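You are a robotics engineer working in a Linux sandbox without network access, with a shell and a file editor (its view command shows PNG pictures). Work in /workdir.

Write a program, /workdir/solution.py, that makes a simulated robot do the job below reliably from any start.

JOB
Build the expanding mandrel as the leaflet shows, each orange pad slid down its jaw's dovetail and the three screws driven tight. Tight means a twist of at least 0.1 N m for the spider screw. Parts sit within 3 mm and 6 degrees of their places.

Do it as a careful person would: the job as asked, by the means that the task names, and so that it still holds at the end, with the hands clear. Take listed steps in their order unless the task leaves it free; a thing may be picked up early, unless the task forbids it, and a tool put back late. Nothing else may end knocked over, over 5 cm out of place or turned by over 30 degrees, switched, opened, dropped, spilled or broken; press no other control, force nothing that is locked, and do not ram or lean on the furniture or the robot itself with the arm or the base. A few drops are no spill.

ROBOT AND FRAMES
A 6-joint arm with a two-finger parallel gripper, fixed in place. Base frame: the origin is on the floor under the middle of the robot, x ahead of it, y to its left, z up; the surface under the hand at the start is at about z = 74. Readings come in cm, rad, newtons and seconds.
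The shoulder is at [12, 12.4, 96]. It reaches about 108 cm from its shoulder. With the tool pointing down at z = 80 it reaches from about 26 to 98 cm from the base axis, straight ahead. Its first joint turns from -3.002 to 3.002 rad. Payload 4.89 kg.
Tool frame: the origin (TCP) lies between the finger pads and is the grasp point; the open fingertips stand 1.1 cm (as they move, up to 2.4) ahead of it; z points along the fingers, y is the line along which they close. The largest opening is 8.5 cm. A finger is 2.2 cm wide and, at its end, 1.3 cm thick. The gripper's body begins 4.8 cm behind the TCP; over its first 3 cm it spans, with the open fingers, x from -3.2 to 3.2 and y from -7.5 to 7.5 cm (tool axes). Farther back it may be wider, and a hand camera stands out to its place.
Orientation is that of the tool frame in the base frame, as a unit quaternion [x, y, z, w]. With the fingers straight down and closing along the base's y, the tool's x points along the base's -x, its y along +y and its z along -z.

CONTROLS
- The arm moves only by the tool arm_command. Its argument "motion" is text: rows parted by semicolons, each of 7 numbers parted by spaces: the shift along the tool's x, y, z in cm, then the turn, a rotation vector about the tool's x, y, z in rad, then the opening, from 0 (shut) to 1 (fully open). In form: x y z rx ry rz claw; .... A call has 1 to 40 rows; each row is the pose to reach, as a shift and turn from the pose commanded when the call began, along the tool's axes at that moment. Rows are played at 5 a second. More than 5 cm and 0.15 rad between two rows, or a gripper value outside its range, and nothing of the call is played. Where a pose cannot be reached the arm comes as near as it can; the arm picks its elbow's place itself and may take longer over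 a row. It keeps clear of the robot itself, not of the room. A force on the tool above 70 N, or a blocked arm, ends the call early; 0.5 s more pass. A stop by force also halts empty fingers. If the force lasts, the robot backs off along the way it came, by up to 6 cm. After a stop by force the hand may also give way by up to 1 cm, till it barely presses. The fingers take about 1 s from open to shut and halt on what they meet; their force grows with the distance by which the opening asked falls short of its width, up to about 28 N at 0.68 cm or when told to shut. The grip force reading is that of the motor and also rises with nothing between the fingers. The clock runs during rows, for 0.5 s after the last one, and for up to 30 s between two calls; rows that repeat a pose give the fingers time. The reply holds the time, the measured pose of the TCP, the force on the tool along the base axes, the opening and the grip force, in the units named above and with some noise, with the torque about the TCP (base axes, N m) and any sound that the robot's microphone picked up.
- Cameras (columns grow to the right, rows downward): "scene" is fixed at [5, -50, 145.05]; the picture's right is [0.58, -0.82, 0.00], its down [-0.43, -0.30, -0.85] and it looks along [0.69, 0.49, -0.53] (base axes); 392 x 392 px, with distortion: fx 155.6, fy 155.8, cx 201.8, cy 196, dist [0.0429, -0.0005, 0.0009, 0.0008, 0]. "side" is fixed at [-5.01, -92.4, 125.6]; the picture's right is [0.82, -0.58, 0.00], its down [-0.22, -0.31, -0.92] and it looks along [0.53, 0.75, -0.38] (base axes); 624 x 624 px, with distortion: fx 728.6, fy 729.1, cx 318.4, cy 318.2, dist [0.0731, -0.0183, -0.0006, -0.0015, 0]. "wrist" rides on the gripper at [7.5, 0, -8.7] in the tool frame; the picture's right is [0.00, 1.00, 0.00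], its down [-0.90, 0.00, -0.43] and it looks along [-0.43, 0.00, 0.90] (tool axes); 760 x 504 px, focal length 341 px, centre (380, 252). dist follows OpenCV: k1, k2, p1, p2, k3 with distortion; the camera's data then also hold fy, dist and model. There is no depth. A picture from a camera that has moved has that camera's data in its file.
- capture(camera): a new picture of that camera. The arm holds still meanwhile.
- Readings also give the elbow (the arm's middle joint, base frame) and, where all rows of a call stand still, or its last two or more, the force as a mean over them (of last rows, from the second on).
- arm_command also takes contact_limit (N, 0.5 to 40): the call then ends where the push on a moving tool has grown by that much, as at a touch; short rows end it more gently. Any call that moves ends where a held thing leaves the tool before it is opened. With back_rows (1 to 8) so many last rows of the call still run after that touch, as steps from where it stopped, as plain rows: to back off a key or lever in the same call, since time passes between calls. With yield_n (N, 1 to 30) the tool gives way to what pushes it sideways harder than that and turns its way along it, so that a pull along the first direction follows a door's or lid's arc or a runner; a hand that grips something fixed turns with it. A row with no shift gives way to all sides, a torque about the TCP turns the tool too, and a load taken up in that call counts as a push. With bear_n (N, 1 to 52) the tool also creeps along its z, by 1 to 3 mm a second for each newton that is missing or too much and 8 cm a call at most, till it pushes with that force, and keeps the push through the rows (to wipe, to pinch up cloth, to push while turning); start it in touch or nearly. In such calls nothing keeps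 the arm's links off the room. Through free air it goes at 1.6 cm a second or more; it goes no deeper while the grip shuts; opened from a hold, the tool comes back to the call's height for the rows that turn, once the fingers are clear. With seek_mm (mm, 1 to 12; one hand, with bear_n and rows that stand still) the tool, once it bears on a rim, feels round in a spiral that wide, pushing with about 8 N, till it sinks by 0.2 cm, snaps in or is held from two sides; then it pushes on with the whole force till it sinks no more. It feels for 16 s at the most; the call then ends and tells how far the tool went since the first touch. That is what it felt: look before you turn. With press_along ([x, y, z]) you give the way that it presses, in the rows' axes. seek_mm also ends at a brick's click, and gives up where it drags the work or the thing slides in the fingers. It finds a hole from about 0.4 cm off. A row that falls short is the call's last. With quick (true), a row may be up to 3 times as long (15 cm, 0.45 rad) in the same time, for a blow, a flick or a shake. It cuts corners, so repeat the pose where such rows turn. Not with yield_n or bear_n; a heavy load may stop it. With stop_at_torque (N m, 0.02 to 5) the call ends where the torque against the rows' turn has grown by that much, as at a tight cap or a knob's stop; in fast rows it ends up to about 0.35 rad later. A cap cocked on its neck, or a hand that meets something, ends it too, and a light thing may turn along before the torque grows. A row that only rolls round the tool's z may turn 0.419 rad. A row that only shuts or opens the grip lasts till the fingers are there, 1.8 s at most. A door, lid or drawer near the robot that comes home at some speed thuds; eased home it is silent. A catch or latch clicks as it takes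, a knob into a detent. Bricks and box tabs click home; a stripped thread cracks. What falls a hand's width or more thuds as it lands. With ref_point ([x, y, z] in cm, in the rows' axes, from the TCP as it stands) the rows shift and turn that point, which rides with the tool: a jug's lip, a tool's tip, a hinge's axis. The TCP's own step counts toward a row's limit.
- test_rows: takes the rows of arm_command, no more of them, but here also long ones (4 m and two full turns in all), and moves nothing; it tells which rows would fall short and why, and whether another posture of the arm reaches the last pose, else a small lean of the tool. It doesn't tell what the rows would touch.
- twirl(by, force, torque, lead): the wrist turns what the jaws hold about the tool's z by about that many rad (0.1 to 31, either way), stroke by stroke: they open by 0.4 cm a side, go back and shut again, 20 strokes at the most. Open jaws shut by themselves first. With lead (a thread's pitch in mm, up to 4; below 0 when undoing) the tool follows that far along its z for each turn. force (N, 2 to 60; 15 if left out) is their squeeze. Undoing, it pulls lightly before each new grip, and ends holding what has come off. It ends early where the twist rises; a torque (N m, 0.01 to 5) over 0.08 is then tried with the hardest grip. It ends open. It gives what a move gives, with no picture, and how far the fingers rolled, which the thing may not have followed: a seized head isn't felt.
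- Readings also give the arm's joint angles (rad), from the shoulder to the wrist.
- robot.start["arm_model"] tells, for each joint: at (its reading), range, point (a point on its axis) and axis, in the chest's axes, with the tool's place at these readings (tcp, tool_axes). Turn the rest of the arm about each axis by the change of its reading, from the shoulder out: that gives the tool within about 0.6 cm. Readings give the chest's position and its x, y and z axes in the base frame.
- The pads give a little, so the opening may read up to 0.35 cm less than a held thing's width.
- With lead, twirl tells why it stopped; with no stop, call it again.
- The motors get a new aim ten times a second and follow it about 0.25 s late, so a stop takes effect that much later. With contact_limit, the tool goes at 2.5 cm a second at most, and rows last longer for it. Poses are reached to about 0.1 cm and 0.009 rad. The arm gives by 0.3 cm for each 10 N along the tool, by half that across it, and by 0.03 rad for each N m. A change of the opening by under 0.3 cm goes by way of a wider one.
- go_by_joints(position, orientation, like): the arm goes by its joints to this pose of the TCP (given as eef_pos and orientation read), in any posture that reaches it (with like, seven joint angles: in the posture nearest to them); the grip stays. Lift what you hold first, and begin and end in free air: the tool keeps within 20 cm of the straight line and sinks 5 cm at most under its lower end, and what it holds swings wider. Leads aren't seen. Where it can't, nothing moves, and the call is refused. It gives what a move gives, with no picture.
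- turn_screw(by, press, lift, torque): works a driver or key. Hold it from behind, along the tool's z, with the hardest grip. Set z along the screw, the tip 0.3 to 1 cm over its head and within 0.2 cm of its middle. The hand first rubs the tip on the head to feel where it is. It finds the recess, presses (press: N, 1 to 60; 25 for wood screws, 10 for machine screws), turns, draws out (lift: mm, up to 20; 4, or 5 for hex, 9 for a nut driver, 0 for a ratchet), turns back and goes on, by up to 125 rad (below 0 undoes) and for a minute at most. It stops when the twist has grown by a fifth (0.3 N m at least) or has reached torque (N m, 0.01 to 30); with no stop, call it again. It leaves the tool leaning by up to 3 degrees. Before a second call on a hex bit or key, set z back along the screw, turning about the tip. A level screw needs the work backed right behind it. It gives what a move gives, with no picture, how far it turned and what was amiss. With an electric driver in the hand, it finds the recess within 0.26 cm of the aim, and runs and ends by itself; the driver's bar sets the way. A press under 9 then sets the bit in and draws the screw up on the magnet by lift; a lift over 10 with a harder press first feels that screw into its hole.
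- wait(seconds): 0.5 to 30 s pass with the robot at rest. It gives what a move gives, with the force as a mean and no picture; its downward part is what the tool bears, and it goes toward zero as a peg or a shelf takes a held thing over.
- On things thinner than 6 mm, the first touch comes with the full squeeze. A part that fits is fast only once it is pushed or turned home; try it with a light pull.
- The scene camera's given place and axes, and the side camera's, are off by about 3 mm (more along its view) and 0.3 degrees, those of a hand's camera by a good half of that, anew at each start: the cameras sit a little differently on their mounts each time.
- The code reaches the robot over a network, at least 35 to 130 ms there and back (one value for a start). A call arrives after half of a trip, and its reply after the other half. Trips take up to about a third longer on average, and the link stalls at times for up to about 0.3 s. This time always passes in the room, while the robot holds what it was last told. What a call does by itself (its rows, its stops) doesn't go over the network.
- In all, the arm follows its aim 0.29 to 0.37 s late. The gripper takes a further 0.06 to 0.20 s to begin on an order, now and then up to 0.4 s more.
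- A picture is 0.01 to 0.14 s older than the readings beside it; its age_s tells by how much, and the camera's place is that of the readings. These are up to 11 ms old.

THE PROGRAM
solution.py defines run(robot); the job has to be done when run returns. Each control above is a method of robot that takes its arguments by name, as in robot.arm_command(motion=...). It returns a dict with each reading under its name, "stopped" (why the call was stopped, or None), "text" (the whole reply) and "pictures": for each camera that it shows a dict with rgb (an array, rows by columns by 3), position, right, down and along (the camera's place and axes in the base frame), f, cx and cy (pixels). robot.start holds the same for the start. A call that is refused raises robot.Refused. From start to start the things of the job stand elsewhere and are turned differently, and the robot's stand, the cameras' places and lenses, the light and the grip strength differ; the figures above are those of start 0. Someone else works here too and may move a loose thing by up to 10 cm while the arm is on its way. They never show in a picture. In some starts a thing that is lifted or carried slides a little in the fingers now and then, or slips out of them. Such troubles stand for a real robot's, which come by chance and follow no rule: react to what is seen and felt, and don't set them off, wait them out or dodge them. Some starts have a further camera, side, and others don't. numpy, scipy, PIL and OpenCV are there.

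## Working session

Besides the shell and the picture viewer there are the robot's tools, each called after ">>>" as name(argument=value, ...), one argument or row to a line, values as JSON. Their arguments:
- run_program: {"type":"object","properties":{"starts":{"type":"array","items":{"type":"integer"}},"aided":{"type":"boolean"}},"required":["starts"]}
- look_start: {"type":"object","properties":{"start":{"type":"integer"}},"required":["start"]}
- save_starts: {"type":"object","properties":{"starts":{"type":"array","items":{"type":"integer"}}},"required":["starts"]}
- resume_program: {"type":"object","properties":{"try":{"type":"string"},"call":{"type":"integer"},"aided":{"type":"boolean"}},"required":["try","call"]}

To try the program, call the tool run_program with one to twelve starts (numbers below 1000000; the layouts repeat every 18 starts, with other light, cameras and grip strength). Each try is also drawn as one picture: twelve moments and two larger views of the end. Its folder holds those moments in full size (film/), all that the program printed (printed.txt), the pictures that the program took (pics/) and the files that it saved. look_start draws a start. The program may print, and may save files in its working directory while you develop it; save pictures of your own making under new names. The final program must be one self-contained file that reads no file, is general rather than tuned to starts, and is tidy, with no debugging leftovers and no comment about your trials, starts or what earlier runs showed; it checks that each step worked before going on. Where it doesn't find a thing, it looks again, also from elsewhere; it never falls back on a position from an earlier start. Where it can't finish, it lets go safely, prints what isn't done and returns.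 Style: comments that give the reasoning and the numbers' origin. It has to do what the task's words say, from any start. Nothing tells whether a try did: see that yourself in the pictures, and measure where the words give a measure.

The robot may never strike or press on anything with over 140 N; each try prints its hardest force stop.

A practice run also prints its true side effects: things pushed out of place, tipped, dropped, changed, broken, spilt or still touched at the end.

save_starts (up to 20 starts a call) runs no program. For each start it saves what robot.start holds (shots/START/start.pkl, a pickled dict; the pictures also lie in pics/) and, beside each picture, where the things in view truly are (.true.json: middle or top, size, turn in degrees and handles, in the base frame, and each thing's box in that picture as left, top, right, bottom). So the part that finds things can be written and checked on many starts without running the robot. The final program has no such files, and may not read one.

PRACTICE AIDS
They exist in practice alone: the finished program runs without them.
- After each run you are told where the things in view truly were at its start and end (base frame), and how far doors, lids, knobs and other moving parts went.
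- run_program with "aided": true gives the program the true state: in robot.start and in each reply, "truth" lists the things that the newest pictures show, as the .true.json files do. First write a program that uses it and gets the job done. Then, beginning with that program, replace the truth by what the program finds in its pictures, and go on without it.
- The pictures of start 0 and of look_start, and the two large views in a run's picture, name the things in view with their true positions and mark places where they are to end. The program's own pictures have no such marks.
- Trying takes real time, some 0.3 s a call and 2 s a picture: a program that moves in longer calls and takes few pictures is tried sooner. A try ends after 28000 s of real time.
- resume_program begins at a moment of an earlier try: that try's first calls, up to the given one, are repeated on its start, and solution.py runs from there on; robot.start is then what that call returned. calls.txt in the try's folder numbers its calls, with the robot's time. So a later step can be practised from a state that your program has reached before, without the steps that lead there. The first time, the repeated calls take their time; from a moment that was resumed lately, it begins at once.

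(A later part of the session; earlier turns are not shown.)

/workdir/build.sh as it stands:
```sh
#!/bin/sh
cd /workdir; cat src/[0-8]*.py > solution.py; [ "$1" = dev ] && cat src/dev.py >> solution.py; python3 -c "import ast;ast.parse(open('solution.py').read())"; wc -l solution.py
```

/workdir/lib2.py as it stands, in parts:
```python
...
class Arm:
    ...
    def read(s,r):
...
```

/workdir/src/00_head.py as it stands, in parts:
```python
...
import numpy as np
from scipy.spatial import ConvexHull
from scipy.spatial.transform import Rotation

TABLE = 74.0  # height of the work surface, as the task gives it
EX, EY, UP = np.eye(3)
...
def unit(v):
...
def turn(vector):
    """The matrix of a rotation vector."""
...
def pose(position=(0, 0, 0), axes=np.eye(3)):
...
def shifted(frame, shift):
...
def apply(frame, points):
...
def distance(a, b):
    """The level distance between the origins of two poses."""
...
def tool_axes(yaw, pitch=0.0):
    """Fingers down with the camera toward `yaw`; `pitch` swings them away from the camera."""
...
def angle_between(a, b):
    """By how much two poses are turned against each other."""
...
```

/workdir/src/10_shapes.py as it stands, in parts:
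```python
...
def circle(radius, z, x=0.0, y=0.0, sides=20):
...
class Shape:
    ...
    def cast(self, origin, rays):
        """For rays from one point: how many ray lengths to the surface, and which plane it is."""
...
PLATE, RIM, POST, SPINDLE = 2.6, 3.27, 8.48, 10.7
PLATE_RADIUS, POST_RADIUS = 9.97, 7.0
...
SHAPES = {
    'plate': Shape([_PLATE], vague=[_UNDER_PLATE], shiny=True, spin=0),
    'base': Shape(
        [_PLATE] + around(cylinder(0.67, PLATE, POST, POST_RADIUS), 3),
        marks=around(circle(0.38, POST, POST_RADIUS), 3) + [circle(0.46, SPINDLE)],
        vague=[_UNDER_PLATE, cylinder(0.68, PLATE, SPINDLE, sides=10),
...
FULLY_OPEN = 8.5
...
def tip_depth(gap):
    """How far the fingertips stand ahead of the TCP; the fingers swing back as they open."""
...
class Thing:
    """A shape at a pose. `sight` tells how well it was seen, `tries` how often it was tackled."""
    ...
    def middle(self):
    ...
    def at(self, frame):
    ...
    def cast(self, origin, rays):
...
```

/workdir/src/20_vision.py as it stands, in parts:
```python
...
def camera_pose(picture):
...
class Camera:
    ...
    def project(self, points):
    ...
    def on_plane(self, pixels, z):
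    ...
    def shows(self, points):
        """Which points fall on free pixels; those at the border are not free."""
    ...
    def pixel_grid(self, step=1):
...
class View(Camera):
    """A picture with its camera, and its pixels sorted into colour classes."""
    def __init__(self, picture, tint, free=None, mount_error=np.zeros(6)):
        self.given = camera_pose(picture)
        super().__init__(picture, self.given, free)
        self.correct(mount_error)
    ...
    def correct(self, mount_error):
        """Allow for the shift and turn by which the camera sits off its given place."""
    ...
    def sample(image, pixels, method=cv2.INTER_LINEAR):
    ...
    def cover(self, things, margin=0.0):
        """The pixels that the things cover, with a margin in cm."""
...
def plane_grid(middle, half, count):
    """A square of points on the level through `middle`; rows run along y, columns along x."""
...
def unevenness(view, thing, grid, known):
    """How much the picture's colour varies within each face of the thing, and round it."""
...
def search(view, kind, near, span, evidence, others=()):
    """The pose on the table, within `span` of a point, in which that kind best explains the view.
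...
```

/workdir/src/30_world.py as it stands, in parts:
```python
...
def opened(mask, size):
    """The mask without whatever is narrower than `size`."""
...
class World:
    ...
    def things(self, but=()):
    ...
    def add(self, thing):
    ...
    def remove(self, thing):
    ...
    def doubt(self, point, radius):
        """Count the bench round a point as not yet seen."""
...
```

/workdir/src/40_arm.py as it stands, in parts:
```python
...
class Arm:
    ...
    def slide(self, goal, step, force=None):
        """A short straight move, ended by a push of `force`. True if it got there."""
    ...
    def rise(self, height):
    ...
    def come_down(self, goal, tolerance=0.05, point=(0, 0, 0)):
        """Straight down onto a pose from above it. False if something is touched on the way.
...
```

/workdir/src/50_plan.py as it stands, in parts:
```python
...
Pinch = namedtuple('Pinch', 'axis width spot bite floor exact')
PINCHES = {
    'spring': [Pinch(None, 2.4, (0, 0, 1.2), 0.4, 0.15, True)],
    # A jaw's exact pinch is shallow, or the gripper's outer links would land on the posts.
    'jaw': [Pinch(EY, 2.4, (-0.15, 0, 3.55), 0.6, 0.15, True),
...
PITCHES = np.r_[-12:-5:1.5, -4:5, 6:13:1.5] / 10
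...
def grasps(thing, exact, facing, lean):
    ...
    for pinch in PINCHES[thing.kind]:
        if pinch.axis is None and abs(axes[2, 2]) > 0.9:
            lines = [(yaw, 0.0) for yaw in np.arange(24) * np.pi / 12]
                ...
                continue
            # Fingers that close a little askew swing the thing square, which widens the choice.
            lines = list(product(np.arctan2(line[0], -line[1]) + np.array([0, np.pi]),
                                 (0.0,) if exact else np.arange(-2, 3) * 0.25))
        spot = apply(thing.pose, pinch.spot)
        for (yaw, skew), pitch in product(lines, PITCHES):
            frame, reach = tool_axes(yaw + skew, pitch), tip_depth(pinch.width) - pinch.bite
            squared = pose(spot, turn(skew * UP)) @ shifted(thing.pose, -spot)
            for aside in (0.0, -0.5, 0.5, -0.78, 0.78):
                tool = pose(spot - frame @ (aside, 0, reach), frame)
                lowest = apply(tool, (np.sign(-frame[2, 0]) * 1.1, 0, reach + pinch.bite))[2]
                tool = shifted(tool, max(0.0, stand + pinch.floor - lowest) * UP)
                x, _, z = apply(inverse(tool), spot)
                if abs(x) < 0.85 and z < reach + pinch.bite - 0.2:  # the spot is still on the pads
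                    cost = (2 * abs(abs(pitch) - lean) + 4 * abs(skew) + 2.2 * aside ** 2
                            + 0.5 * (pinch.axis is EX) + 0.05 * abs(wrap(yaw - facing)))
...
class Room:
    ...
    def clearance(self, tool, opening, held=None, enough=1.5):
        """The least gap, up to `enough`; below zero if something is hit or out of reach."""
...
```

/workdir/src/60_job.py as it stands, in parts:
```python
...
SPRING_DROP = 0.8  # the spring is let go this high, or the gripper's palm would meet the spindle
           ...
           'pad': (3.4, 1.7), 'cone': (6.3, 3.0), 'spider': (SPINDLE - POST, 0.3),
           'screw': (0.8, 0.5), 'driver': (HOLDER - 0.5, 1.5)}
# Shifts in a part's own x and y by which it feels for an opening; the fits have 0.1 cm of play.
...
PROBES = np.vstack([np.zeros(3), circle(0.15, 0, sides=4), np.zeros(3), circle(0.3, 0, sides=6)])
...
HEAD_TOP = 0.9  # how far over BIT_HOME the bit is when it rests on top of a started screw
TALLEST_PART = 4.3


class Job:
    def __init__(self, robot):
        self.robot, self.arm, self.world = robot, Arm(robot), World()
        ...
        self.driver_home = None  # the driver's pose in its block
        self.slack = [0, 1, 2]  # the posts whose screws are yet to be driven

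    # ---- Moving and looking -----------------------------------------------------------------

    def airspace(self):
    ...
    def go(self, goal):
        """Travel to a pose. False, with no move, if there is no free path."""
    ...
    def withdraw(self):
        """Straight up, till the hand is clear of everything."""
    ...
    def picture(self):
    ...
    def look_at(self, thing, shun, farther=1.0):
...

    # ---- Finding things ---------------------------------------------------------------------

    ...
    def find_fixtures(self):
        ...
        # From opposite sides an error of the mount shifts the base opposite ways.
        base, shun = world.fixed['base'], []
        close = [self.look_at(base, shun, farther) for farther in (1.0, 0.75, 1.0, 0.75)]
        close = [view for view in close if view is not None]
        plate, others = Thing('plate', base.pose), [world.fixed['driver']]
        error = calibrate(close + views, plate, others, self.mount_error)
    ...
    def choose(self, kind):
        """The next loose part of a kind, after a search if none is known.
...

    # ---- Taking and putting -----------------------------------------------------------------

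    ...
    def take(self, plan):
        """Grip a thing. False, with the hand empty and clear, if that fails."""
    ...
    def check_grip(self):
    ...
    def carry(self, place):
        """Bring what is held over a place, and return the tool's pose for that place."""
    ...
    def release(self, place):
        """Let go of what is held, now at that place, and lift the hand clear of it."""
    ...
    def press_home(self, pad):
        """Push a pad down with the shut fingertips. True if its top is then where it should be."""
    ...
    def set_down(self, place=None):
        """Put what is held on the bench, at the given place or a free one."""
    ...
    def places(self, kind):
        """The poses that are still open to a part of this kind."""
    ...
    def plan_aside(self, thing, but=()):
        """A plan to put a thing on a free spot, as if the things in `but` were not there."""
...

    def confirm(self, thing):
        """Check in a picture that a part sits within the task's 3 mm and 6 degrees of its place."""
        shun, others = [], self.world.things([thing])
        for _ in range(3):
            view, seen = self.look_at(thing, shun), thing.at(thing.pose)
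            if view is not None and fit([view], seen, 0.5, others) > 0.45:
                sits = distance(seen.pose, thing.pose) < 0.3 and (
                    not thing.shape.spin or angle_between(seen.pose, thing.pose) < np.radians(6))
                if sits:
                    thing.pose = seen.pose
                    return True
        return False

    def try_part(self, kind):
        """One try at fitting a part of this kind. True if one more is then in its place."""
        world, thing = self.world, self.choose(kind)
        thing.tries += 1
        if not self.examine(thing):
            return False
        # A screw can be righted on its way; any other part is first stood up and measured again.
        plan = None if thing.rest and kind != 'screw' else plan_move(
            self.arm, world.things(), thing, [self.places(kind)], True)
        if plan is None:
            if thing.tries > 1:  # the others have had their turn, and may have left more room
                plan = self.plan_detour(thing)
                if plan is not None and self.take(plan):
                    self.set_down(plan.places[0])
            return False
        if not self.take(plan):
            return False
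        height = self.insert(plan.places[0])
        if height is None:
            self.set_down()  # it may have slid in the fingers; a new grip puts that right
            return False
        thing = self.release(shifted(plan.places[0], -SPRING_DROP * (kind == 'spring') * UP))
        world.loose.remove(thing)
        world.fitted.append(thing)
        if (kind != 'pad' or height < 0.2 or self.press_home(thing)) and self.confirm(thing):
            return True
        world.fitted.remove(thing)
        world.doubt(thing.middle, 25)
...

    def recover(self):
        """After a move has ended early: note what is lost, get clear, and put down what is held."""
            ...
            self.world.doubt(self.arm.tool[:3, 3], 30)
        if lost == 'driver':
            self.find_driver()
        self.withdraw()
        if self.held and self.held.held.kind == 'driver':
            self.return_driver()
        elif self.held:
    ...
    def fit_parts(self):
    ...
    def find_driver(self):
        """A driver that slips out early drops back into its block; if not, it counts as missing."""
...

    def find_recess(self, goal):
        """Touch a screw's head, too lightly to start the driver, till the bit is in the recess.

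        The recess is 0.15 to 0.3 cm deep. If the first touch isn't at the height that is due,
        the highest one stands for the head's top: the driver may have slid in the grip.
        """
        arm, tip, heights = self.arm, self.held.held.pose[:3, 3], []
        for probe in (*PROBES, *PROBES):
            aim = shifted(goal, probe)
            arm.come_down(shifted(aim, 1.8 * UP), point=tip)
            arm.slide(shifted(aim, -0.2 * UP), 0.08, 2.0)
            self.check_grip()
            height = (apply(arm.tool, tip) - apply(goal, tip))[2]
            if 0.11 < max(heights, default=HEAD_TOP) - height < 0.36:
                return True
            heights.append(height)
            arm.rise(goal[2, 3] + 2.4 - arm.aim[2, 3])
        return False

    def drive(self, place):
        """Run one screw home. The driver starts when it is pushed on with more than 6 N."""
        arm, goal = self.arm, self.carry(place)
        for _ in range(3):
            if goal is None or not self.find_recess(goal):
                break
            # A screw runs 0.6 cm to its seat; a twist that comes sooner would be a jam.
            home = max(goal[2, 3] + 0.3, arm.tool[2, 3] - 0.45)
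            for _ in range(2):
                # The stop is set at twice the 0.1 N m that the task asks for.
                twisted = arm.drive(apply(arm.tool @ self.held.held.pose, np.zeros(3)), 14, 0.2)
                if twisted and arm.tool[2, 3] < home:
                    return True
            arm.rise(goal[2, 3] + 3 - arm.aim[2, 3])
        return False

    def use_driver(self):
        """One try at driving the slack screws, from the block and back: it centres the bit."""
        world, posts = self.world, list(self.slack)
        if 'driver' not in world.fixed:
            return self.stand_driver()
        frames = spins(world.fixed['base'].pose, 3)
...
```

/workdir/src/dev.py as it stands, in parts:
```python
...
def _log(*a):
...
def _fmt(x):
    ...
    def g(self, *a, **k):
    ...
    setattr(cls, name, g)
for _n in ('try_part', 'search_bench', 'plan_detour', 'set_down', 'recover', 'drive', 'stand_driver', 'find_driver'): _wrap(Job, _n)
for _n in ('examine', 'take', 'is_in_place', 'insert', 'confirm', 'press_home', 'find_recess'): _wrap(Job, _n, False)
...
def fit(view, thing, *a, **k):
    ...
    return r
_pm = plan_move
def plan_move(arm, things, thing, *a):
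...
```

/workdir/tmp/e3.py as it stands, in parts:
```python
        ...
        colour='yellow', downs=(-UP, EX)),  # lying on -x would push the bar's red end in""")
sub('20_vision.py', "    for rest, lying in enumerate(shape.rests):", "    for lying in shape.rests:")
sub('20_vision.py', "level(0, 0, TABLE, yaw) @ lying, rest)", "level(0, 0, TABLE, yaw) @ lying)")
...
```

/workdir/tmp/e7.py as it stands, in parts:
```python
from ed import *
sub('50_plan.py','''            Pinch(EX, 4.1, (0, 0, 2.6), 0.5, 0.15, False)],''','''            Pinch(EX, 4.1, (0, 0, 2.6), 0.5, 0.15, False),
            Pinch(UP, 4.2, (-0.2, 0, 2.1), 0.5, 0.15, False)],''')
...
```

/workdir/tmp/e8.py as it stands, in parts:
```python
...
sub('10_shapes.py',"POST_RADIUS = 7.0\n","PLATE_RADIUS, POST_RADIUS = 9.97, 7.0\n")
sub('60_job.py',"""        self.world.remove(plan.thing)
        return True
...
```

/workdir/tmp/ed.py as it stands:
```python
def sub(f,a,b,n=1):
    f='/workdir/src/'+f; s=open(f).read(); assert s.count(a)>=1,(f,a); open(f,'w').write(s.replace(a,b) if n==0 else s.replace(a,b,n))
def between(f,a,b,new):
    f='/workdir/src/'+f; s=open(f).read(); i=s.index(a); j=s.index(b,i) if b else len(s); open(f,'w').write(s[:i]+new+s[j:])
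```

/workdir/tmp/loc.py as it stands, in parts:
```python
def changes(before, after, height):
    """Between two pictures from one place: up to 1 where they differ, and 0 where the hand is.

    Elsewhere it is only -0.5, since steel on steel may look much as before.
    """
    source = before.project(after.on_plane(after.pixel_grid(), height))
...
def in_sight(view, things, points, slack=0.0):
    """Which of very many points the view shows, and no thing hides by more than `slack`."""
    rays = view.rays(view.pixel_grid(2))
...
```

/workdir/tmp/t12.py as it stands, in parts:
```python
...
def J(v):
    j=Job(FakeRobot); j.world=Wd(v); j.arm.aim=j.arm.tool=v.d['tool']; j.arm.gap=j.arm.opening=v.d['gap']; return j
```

```bash
cd /workdir/tmp; cat > ../src/25_fallen.py <<'E'
# ---------------------------------------------------------------------------------------------
# A part that has fallen onto the base. Steel on steel has no colour to go by, and it may lie at
# any slant, so it is found by what has changed since earlier pictures from the same places.
# ---------------------------------------------------------------------------------------------

def changes(before, after):
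    """Between two pictures from one place: up to 1 where they differ, and 0 where the hand is.

    Elsewhere it is only -0.5, since steel on steel may look much as before.
    """
    source = before.project(after.on_plane(after.pixel_grid(), TABLE + RIM))
    old, new = np.log(before.sample(before.rgb, source) + 12), np.log(after.rgb + 12)
    known = after.free & (before.sample(before.free, source) > 0.99)
    old += np.median((new - old)[known], axis=0)  # the exposure may have changed
    # Edges may have moved by a pixel, and grain stays under 10 %. What is darker may be a shadow.
    darker = (cv2.erode(old, np.ones((3, 3))) - new).max(2)
    brighter = (new - cv2.dilate(old, np.ones((3, 3)))).max(2)
    worth = np.where(brighter > 0.1, 1, np.clip(darker, 0, 1))
    return np.float32(np.where(opened(worth > 0.1, 4), worth, -0.5) * known)


def in_sight(view, things, points, slack=0.0):
    """Which of very many points the view shows, and no thing hides by more than `slack`."""
    rays = view.rays(view.pixel_grid(2))
    depth = np.min([thing.cast(view.position, rays.reshape(-1, 3))[0] for thing in things], axis=0)
    depth = view.sample(np.minimum(depth, 1e3).reshape(rays.shape[:2]), view.project(points) / 2,
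                        cv2.INTER_NEAREST)
    return view.shows(points) & ((points - view.position) @ view.axes[:, 2] < depth + slack)


class Hull:
    """The space over the base in small cells, each with the sum of all views' evidence for it."""

    def __init__(self, kind, evidence, base, others):
        self.kind, self.shape = kind, SHAPES[kind]
        self.cell = np.clip(self.shape.radius / 10, 0.2, 0.4)
        self.corner = base.pose[:3, 3] + (-14, -14, PLATE - self.cell)
        cells = np.indices(np.int32(np.array([28, 28, 11]) / self.cell))
        grid = self.corner + self.cell * np.moveaxis(cells, 0, -1)
        self.worth = sum(view.sample(image, view.project(grid)) * in_sight(view, others, grid)
                         for view, image in evidence)
        over_plate = np.linalg.norm((grid - base.middle)[..., :2], axis=3) < PLATE_RADIUS + 0.5
        smooth = gaussian_filter(self.worth, 0.25 * self.shape.radius / self.cell) * over_plate
        self.peak = grid.reshape(-1, 3)[smooth.argmax()]
        self.is_empty = smooth.max() < 0.2  # a fifth of what one view can give
        self.worth[..., 0] = -1000  # nothing sinks into the plate

    def guesses(self):
        """Distinct poses that fill the best cells and lie low, by a climb from 600 random ones."""
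        shape, random = self.shape, np.random.default_rng(0)
        inner = random.uniform(shape.corners.min(0), shape.corners.max(0), (3000, 3))
        inner = inner[shape.clearance(inner) < 0][:120] - shape.middle

        def scores(middles, turns):
            cells = (inner @ turns.as_matrix().swapaxes(1, 2) + middles[:, None] - self.corner)
            cells = np.clip(cells / self.cell + 0.5, 0, np.subtract(self.worth.shape, 1))
            filled = self.worth[tuple(cells.astype(int).T)].mean(0) / self.worth.max()
            return filled - 0.2 * np.maximum((middles[:, 2] - self.peak[2]) / shape.radius, -1)

        turns = Rotation.from_matrix([turn(random.uniform(-np.pi, np.pi) * UP) @ rest[:3, :3]
                                      for rest in shape.rests * (600 // len(shape.rests))])
        middles = self.peak + random.normal(0, 0.25 * shape.radius, (600, 3))
        for step in np.geomspace(0.25, 0.03, 100):
            shift, twist = random.normal(0, step, (2, 600, 3))
            new = middles + shape.radius * shift, Rotation.from_rotvec(twist / 4) * turns
            better = scores(*new) > scores(middles, turns)
            middles[better], turns[better] = new[0][better], new[1][better]
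        best, found = scores(middles, turns), []
        axes = slice(0 if shape.spin else 2, 3)  # those that tell two poses apart
        for k in np.argsort(-best)[:1 + (best > 0.6 * best.max()).sum()]:
            frame = pose(middles[k], turns[k].as_matrix()) @ pose(-shape.middle)
            if all(abs(frame - thing.pose)[:3, axes].max() > 0.4 for thing in found):
                found.append(Thing(self.kind, frame))
        return found[:30]


def best_guess(views, guesses, others):
    """Fit each guess freely to the views, and return the best if its edges are borne out."""
    radius = guesses[0].shape.radius
    support = np.array([[fit(views, thing, share * radius, others, np.eye(6))
                         for share in (0.2, 0.15, 0.1)][-1] for thing in guesses])
    grid = plane_grid(guesses[support.argmax()].middle, 1.2 * radius, 64)
    known = [in_sight(view, others, grid, 0.5 * radius) for view in views]
    uneven = [sum(unevenness(view, thing, grid, area) * area.sum()
                  for view, area in zip(views, known) if area.any()) for thing in guesses]
    best = np.argmax(support - 2 * np.log(np.add(uneven, 1e-6)))
    return guesses[best] if support[best] > 0.45 else None


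E
cat > e9.py <<'E'
from ed import *
sub('00_head.py',"from scipy.spatial import ConvexHull\n","from scipy.ndimage import gaussian_filter\nfrom scipy.spatial import ConvexHull\n")
sub('20_vision.py',"        self.given = camera_pose(picture)\n","        self.picture, self.given = picture, camera_pose(picture)\n")
between('50_plan.py',"        if pinch.axis is None and abs(axes[2, 2]) > 0.9:","            for aside in","""        # Fingers that close a little askew swing the thing square, which widens the choice.
        skews = np.arange(-2, 3) * 0.25
        if pinch.axis is None and abs(axes[2, 2]) > 0.9:
            lines, skews = unit(np.cross(circle(1, 0, sides=24), axes[:, 2])), [0.0]
        else:
            line = unit(np.cross(UP, axes[:, 2])) if pinch.axis is None else axes @ pinch.axis
            lines = [line, -line] if abs(line[2]) < 0.35 and (pinch.exact or not exact) else []
        spot, reach = apply(thing.pose, pinch.spot), tip_depth(pinch.width) - pinch.bite
        for line, skew, pitch in product(lines, [0.0] if exact else skews, PITCHES):
            yaw = np.arctan2(line[0], -line[1])
            frame = tool_axes(yaw + skew, pitch)
            swing = turn(skew * UP) @ turn(np.cross(line, unit(line * (1, 1, 0))))
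            squared = pose(spot, swing) @ shifted(thing.pose, -spot)
""")
sub('60_job.py',"'screw': (0.8, 0.5)","'screw': (0.8, 0.3)")
sub('60_job.py',"TALLEST_PART = 4.3\n","""TALLEST_PART = 4.3

# A picture of the base, with the tool's pose and opening and the parts that were then fitted.
Record = namedtuple('Record', 'picture tool opening fitted')
""")
sub('60_job.py',"""        self.slack = [0, 1, 2]  # the posts whose screws are yet to be driven
""","""        self.slack = [0, 1, 2]  # the posts whose screws are yet to be driven
        self.records = []
        self.astray = 0  # how often yet to look on the base for a part that went astray
""")
sub('60_job.py',"""    # ---- Finding things ----""","""    def record(self, view):
        self.records.append(
            Record(view.picture, self.arm.aim, self.arm.opening, list(self.world.fitted)))

    # ---- Finding things ----""")
sub('60_job.py',"""        base, shun = world.fixed['base'], []
        close = [self.look_at(base, shun, farther) for farther in (1.0, 0.75, 1.0, 0.75)]
        close = [view for view in close if view is not None]
""","""        base, shun, close = world.fixed['base'], [], []
        for view in filter(None, (self.look_at(base, shun, far) for far in (1.0, 0.75, 1.0, 0.75))):
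            close.append(view)
            self.record(view)
""")
sub('60_job.py',"""    # ---- Taking and putting ----""","""    def find_on_base(self, kind):
        \"\"\"A part of this kind that lies on the base or on the fitted parts, if there is one.\"\"\"
        world, evidence, shun = self.world, [], []
        base, others = world.fixed['base'], [world.fixed['base']] + world.fitted
        self.withdraw()
        for record in [r for r in self.records if set(r.fitted) <= set(world.fitted)][-6:]:
            self.arm.opening = record.opening
            if self.go(record.tool):
                view = self.picture()
                before = View(record.picture, self.tint, view.free, self.mount_error)
                newer = view.cover(set(world.fitted) - set(record.fitted), 0.3)
                evidence.append((view, changes(before, view) * ~newer))
        hull = evidence and Hull(kind, evidence, base, others)
        if not hull or hull.is_empty:
            return None
        guesses, self.arm.opening = hull.guesses(), FULLY_OPEN
        world.fixed[kind] = guesses[0]  # the hand has to keep clear of it
        close = [view for view in (self.look_at(guesses[0], shun) for _ in range(3)) if view]
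        del world.fixed[kind]
        return best_guess(close + [view for view, _ in evidence], guesses, others)

    # ---- Taking and putting ----""")
between('60_job.py',"    def confirm(self, thing):","    def try_part","""    def confirm(self, thing):
        \"\"\"Check in a picture that a part sits within the task's 3 mm and 6 degrees of its place.\"\"\"
        shun, others = [], self.world.things([thing])
        # The spider has to do better, or the screws won't pass through its eyes.
        angle = 0.03 if thing.kind == 'spider' else np.radians(6) if thing.shape.spin else np.inf
        # A part in its place shows over 0.7 of its edges, the small screw over 0.55.
        least = 0.5 if thing.kind == 'screw' else 0.62
        for _ in range(3):
            view, seen = self.look_at(thing, shun), thing.at(thing.pose)
            if view is not None and fit([view], seen, 0.5, others) > least and (
                    distance(seen.pose, thing.pose) < 0.3
                    and angle_between(seen.pose, thing.pose) < angle):
                thing.pose = seen.pose
                self.record(view)
                return True
        return False

    def accept(self, thing, is_home):
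        \"\"\"Count a part as fitted if it is seen in its place. A pad may need a push first.\"\"\"
        self.world.fitted.append(thing)
        accepted = False
        try:
            accepted = (is_home or self.press_home(thing)) and self.confirm(thing)
        finally:
            if not accepted:
                self.give_up(thing)
        return accepted

    def give_up(self, thing):
        \"\"\"A part is not in its place after all: it may lie on the base, or on the bench round it.\"\"\"
        self.world.fitted.remove(thing)
        self.world.doubt(thing.middle, 25)
        self.astray = 4

    def clear_base(self, kind):
        \"\"\"Take a stray part off the base, unless it has dropped into a place of its own.\"\"\"
        world, thing = self.world, self.find_on_base(kind)
        tries = self.astray - 1 if thing else 0
        for place in self.places(kind) if thing else ():
            seated = Thing(kind, seat(kind, place))
            off = (thing.middle - seated.middle) * (1, 1, kind != 'pad')  # a pad may stick on its rail
            if np.linalg.norm(off) < 0.4 and np.hypot(*thing.pose[2, :2]) * thing.shape.radius < 0.3:
                if self.accept(seated, kind != 'pad'):
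                    thing, tries = None, 0
                break
        self.astray = tries
        if thing is not None:
            world.fixed[kind] = thing
            try:
                plan = self.plan_aside(thing)
                if plan is not None and self.take(plan):
                    self.set_down(plan.places[0])
                    self.astray = 0
            finally:
                world.fixed.pop(kind, None)

""")
between('60_job.py',"    def try_part(self, kind):","        thing.tries += 1","""    def try_part(self, kind):
        \"\"\"One try at fitting a part of this kind.\"\"\"
        if self.astray:
            return self.clear_base(kind)
        world, thing = self.world, self.choose(kind)
""")
between('60_job.py',"        thing = self.release(shifted(plan.places[0], -SPRING_DROP","    def recover","""        thing = self.release(seat(kind, plan.places[0]))
        world.loose.remove(thing)
        return self.accept(thing, kind != 'pad' or height < 0.2)

""")
sub('60_job.py',"""class Job:
""","""def seat(kind, place):
    \"\"\"Where a part ends that is let go at a place.\"\"\"
    return shifted(place, -SPRING_DROP * (kind == 'spring') * UP)


class Job:
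""")
sub('60_job.py',"""        if lost == 'driver':
            self.find_driver()
""","""        if lost == 'driver':
            self.find_driver()
        elif lost:
            self.astray = 4
""")
between('60_job.py',"    def find_recess(self, goal):","    def use_driver","""    def find_recess(self, goal):
        \"\"\"Touch a screw's head, too lightly to start the driver, till the bit is in the recess.

        The recess is 0.15 to 0.3 cm deep. If the first touch isn't at the height that is due,
        the highest one stands for the head's top: the driver may have slid in the grip.
        \"\"\"
        arm, tip, heights = self.arm, self.held.held.pose[:3, 3], []
        for probe in (*PROBES, *PROBES):
            aim = shifted(goal, probe)
            arm.come_down(shifted(aim, 1.8 * UP), point=tip)
            is_empty = arm.slide(shifted(aim, -0.4 * UP), 0.08, 2.0)
            self.check_grip()
            height = (apply(arm.tool, tip) - apply(goal, tip))[2]
            if not is_empty and 0.11 < max(heights, default=HEAD_TOP) - height < 0.36:
                return True
            heights.append(height)
            arm.rise(goal[2, 3] + 2.4 - arm.aim[2, 3])
            if is_empty:
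                self.give_up(min((thing for thing in self.world.fitted if thing.kind == 'screw'),
                                 key=lambda screw: distance(screw.pose, goal @ pose(tip))))
                break
        return False

    def drive(self, place):
        \"\"\"Run one screw home. The driver starts when it is pushed on with more than 6 N.\"\"\"
        arm, goal = self.arm, self.carry(place)
        for _ in range(3):
            if goal is None or not self.find_recess(goal):
                break
            # A screw runs 0.6 cm to its seat; a twist that comes sooner would be a jam.
            home = max(goal[2, 3] + 0.3, arm.tool[2, 3] - 0.45)
            for _ in range(2):
                # The stop is set at twice the 0.1 N m that the task asks for.
                twisted = arm.drive(apply(arm.tool @ self.held.held.pose, np.zeros(3)), 14, 0.2)
                if twisted and goal[2, 3] - 0.4 < arm.tool[2, 3] < home:
                    return True
            arm.rise(goal[2, 3] + 3 - arm.aim[2, 3])
        return False

""")
sub('60_job.py',"""        world, posts = self.world, list(self.slack)
""","""        world, posts = self.world, list(self.slack)
        self.fit_parts()  # the bit may have found a screw missing
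""")
sub('dev.py',"'drive', 'stand_driver', 'find_driver')","'drive', 'stand_driver', 'find_driver', 'clear_base', 'find_on_base')")
sub('dev.py',"_pm = plan_move","""_bg = best_guess
def best_guess(v, g, o):
    t0 = _tm.process_time(); r = _bg(v, g, o); _log('guess', len(v), len(g), _fmt(r), r and r.middle, r and 'tilt %.0f' % np.degrees(np.arccos(r.pose[2, 2])), '%.0fs' % (_tm.process_time() - t0),
        [(t['centre'], t['tilt'], t['yaw']) for t in _S['truth'] or [] if np.linalg.norm(np.array(t['centre']) - g[0].middle) < 4]); return r
_pm = plan_move""")
E
python3 e9.py; cd ..; ./build.sh; cd tmp; cat > t49.py <<'E'
exec(open('t12.py').read())
import ast,os
C=[]
for f in sorted(glob.glob('/workdir/runs/031*/log.txt')):
    for l in open(f):
        if 'PAIRS' in l:
            m=re.search(r'PAIRS (\w+) (\[.*?\]) (\[.*\])',l); C.append((f.split('/')[-2],m.group(1),ast.literal_eval(m.group(2))))
for i in map(int,sys.argv[1:]):
    run,kind,pairs=C[i]; t0=time.time()
    A=[P(run,p) for p,q in pairs]; B=[P(run,q) for p,q in pairs]; j=J(B[0]); w=j.world; base=w.fixed['base']; others=[base]+w.fitted
    for a in A: a.correct(B[0].d['error'])
    E=[changes(a,b)*~b.cover(w.fitted[len(a.d['world']['fitted']):],.3) for a,b in zip(A,B)]
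    h=Hull(kind,list(zip(B,E)),base,others)
    if h.is_empty: print(i,kind,'empty'); continue
    G=h.guesses(); t=best_guess(B,G,others)
    if t is None: print(i,kind,'none',h.peak); continue
    w.fixed[kind]=t; t1=time.time(); p=j.plan_aside(t)
    print(i,run,kind,len(G),'%.0fs'%(t1-t0),[(t['centre'],t['tilt'],t['yaw']) for t in B[-1].d['truth'] if kindof(t['name'])==kind and np.linalg.norm(t['centre']-h.peak)<3],t.middle.round(1),'tilt %.0f'%np.degrees(np.arccos(t.pose[2,2])),'yaw %.0f'%yawof(t),'r%.1f'%distance(pose(t.middle),base.pose),'plan',p and (round(p.grasp.cost,1),p.grasp.width,Thing(kind,p.places[0]).rest),'%.0fs'%(time.time()-t1))
E
(timeout 570 python3 -u t49.py $(seq 0 14) > o1.txt &  timeout 570 python3 -u t49.py $(seq 15 29) > o2.txt; wait); cat o1.txt o2.txt
```

```text
2081 solution.pyTraceback (most recent call last):
  File "/workdir/tmp/t49.py", line 17, in <module>
    w.fixed[kind]=t; t1=time.time(); p=j.plan_aside(t)
                                       ~~~~~~~~~~~~^^^
  File "sol", line 1827, in plan_aside
  File "sol", line 1969, in drawn_driver
  File "sol", line 66, in shifted
TypeError: 'NoneType' object is not subscriptable
Traceback (most recent call last):
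  File "/workdir/tmp/t49.py", line 17, in <module>
    w.fixed[kind]=t; t1=time.time(); p=j.plan_aside(t)
                                       ~~~~~~~~~~~~^^^
  File "sol", line 1827, in plan_aside
  File "sol", line 1969, in drawn_driver
  File "sol", line 66, in shifted
TypeError: 'NoneType' object is not subscriptable
```

```bash
cd /workdir/tmp; sed -i "s/j.arm.gap=j.arm.opening=v.d\['gap'\]; return j/j.arm.gap=j.arm.opening=v.d['gap']; j.driver_home='holder' in j.world.fixed and shifted(j.world.fixed['holder'].pose,.5*UP); return j/" t12.py
(timeout 570 python3 -u t49.py $(seq 0 14) > o1.txt &  timeout 570 python3 -u t49.py $(seq 15 29) > o2.txt; wait); cat o1.txt o2.txt
```

```text
0 031_start55 spring 13 11s [([58.4, 19.0, 77.8], 90, 157.0)] [58.3 19.  77.5] tilt 93 yaw -59 r2.1 plan None 19s
1 jaw none [70.875 18.291 78.372]
2 jaw empty
3 jaw empty
4 031_start55 jaw 30 14s [([63.8, 15.7, 78.5], 90, 30.0)] [63.8 15.9 78.5] tilt 89 yaw 30 r4.5 plan (np.float64(1.7), 4.2, np.int64(1)) 32s
5 jaw empty
6 jaw empty
7 jaw empty
8 jaw empty
9 031_start56 jaw 30 36s [([66.3, 27.0, 78.3], 85, -167.0)] [66.4 27.  78.3] tilt 84 yaw -166 r6.8 plan (np.float64(2.7), 4.1, np.int64(0)) 38s
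10 031_start57 jaw 30 28s [([66.1, 22.2, 79.4], 0, -35.0)] [66.2 22.3 79.4] tilt 0 yaw -35 r8.7 plan (np.float64(0.0), 2.4, np.int64(0)) 1s
11 031_start57 jaw 30 26s [([63.7, 27.3, 79.4], 102, 136.0)] [63.8 27.4 79.5] tilt 102 yaw 136 r3.6 plan (np.float64(1.4), 2.4, np.int64(0)) 23s
12 031_start57 jaw 30 26s [([65.8, 32.6, 78.3], 105, 17.0)] [65.9 32.6 78.4] tilt 105 yaw 17 r6.7 plan (np.float64(3.7), 4.1, np.int64(0)) 17s
13 pad empty
14 pad none [52.813 35.808 82.074]
15 031_start60 pad 30 26s [] [82.  14.1 75.1] tilt 89 yaw 84 r15.0 plan (np.float64(0.0), 3.4, np.int64(2)) 33s
16 031_start60 pad 15 23s [] [66.3 28.4 78.6] tilt 90 yaw -136 r6.2 plan (np.float64(3.0), 3.4, np.int64(3)) 34s
17 pad none [68.249 33.918 78.617]
18 pad empty
19 pad none [63.928 24.411 86.971]
20 pad none [11.045 62.325 82.938]
21 031_start67 pad 30 32s [] [ 8.8 58.7 75. ] tilt 90 yaw -78 r12.8 plan (np.float64(0.0), 4.2, np.int64(0)) 1s
22 031_start67 pad 30 33s [] [ 4.8 67.4 78.1] tilt 94 yaw -178 r14.2 plan (np.float64(0.1), 3.4, np.int64(1)) 35s
23 pad none [11.045 59.732 78.617]
24 031_start67 cone 2 13s [] [ 5.1 76.  76. ] tilt 1 yaw -125 r16.8 plan (np.float64(0.0), 3.55, np.int64(0)) 0s
25 pad none [59.627 28.982 85.243]
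26 cone empty
27 031_start73 spider 6 22s [([63.6, 25.8, 81.7], 0, 82.0)] [61.2 27.8 81.7] tilt 1 yaw 111 r9.1 plan (np.float64(0.0), 3.5, np.int64(0)) 0s
28 031_start73 screw 15 21s [] [61.3 15.5 77.3] tilt 7 yaw 45 r3.4 plan (np.float64(1.6), 1.08, np.int64(0)) 18s
29 031_start73 screw 11 16s [] [68.5 12.5 77.3] tilt 30 yaw 79 r10.3 plan (np.float64(3.8), 1.08, np.int64(0)) 4s
```

```bash
cd /workdir/tmp; cat inject.py; cat mkshort.sh; cat > e10.py <<'E'
from ed import *
sub('50_plan.py',"""    'spring': [Pinch(None, 2.4, (0, 0, 1.2), 0.4, 0.15, True)],
""","""    'spring': [Pinch(None, 2.4, (0, 0, 1.2), 0.4, 0.15, True),
               Pinch(UP, 1.8, (0, 0, 0.9), 0.3, 0.15, False)],
""")
sub('60_job.py',"""        return best_guess(close + [view for view, _ in evidence], guesses, others)
""","""        thing = best_guess(close + [view for view, _ in evidence], guesses, others)
        # What lies on the bench beside the base is left to the search of the bench.
        if thing and np.linalg.norm((thing.middle - base.middle)[:2]) < PLATE_RADIUS + 2 and not any(
                np.linalg.norm(thing.middle - other.middle) < 1.5 for other in world.loose):
            return thing
        return None
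""")
E
python3 e10.py; timeout 500 python3 -u t49.py 0
```

```text
# dev only: let go of carried things at random, to exercise the recovery
_RATE = 0.25
_rng = None
_take = Job.take
def _t(self, plan):
    global _rng
    if _rng is None: _rng = np.random.default_rng(int(abs(self.robot.start['eef_pos'][0] * 1000)))
    r = _take(self, plan); _S['slip'] = None
    if r and _rng.random() < _RATE and _S.setdefault('slips', 0) < 5: _S['slip'] = self.arm.reply['t'] + _rng.uniform(0.8, 5.5)
    return r
Job.take = _t
_p2 = Arm.play
def _pi(self, poses, **o):
    j = _S['job']
    if _S.get('slip') and j.held and not o:
        k = max(0, int((_S['slip'] - self.reply['t'] - 0.3) * 5))
        if k < len(poses):
            poses = poses[:k + 5]; poses += poses[-1:] * (k + 5 - len(poses)); rows = self._rows(poses).split('; '); w = min(1, (j.held.width + 1.2) / FULLY_OPEN)
            rows = [r if i < k else r.rsplit(' ', 1)[0] + ' %.3f' % w for i, r in enumerate(rows)]
            self._read(self.robot.arm_command(motion='; '.join(rows))); self.aim = self.tool; _S['slip'] = None; _S['slips'] += 1
            _log('stop', self.tool[:3, 3], 'INJECTED left the tool', j.held.held.kind); self.reply['stopped'] = 'injected'; return False
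    if o: _S['slip'] = None
    return _p2(self, poses, **o)
Arm.play = _pi
#!/bin/sh
# mkshort.sh test.py "kinds" : dev build that fits only these kinds, then runs test(j, robot)
cd /workdir; ./build.sh dev; cat >> solution.py <<EOT

def run(robot):
    global PARTS
    j = Job(robot); full = dict(PARTS)
    try:
        j.find_fixtures(); j.search_bench(PARTS, j.world.fixed['base'].middle)
        PARTS = {k: n for k, n in full.items() if k in '$2'.split()}; j.fit_parts(); PARTS = full
        _log('TEST'); test(j, robot)
    except Exception: _log(_tb.format_exc()); print(_tb.format_exc()[-500:])
    _log('end', *map(_fmt, j.world.fixed.values())); _LOG.close()
EOT
cat $1 >> solution.py
0 031_start55 spring 13 11s [([58.4, 19.0, 77.8], 90, 157.0)] [58.3 19.  77.5] tilt 93 yaw -59 r2.1 plan (np.float64(4.0), 1.8, np.int64(1)) 33s
```

```bash
cd /workdir; ./build.sh dev; cp -r src tmp/src_032
```

```text
2172 solution.py
```

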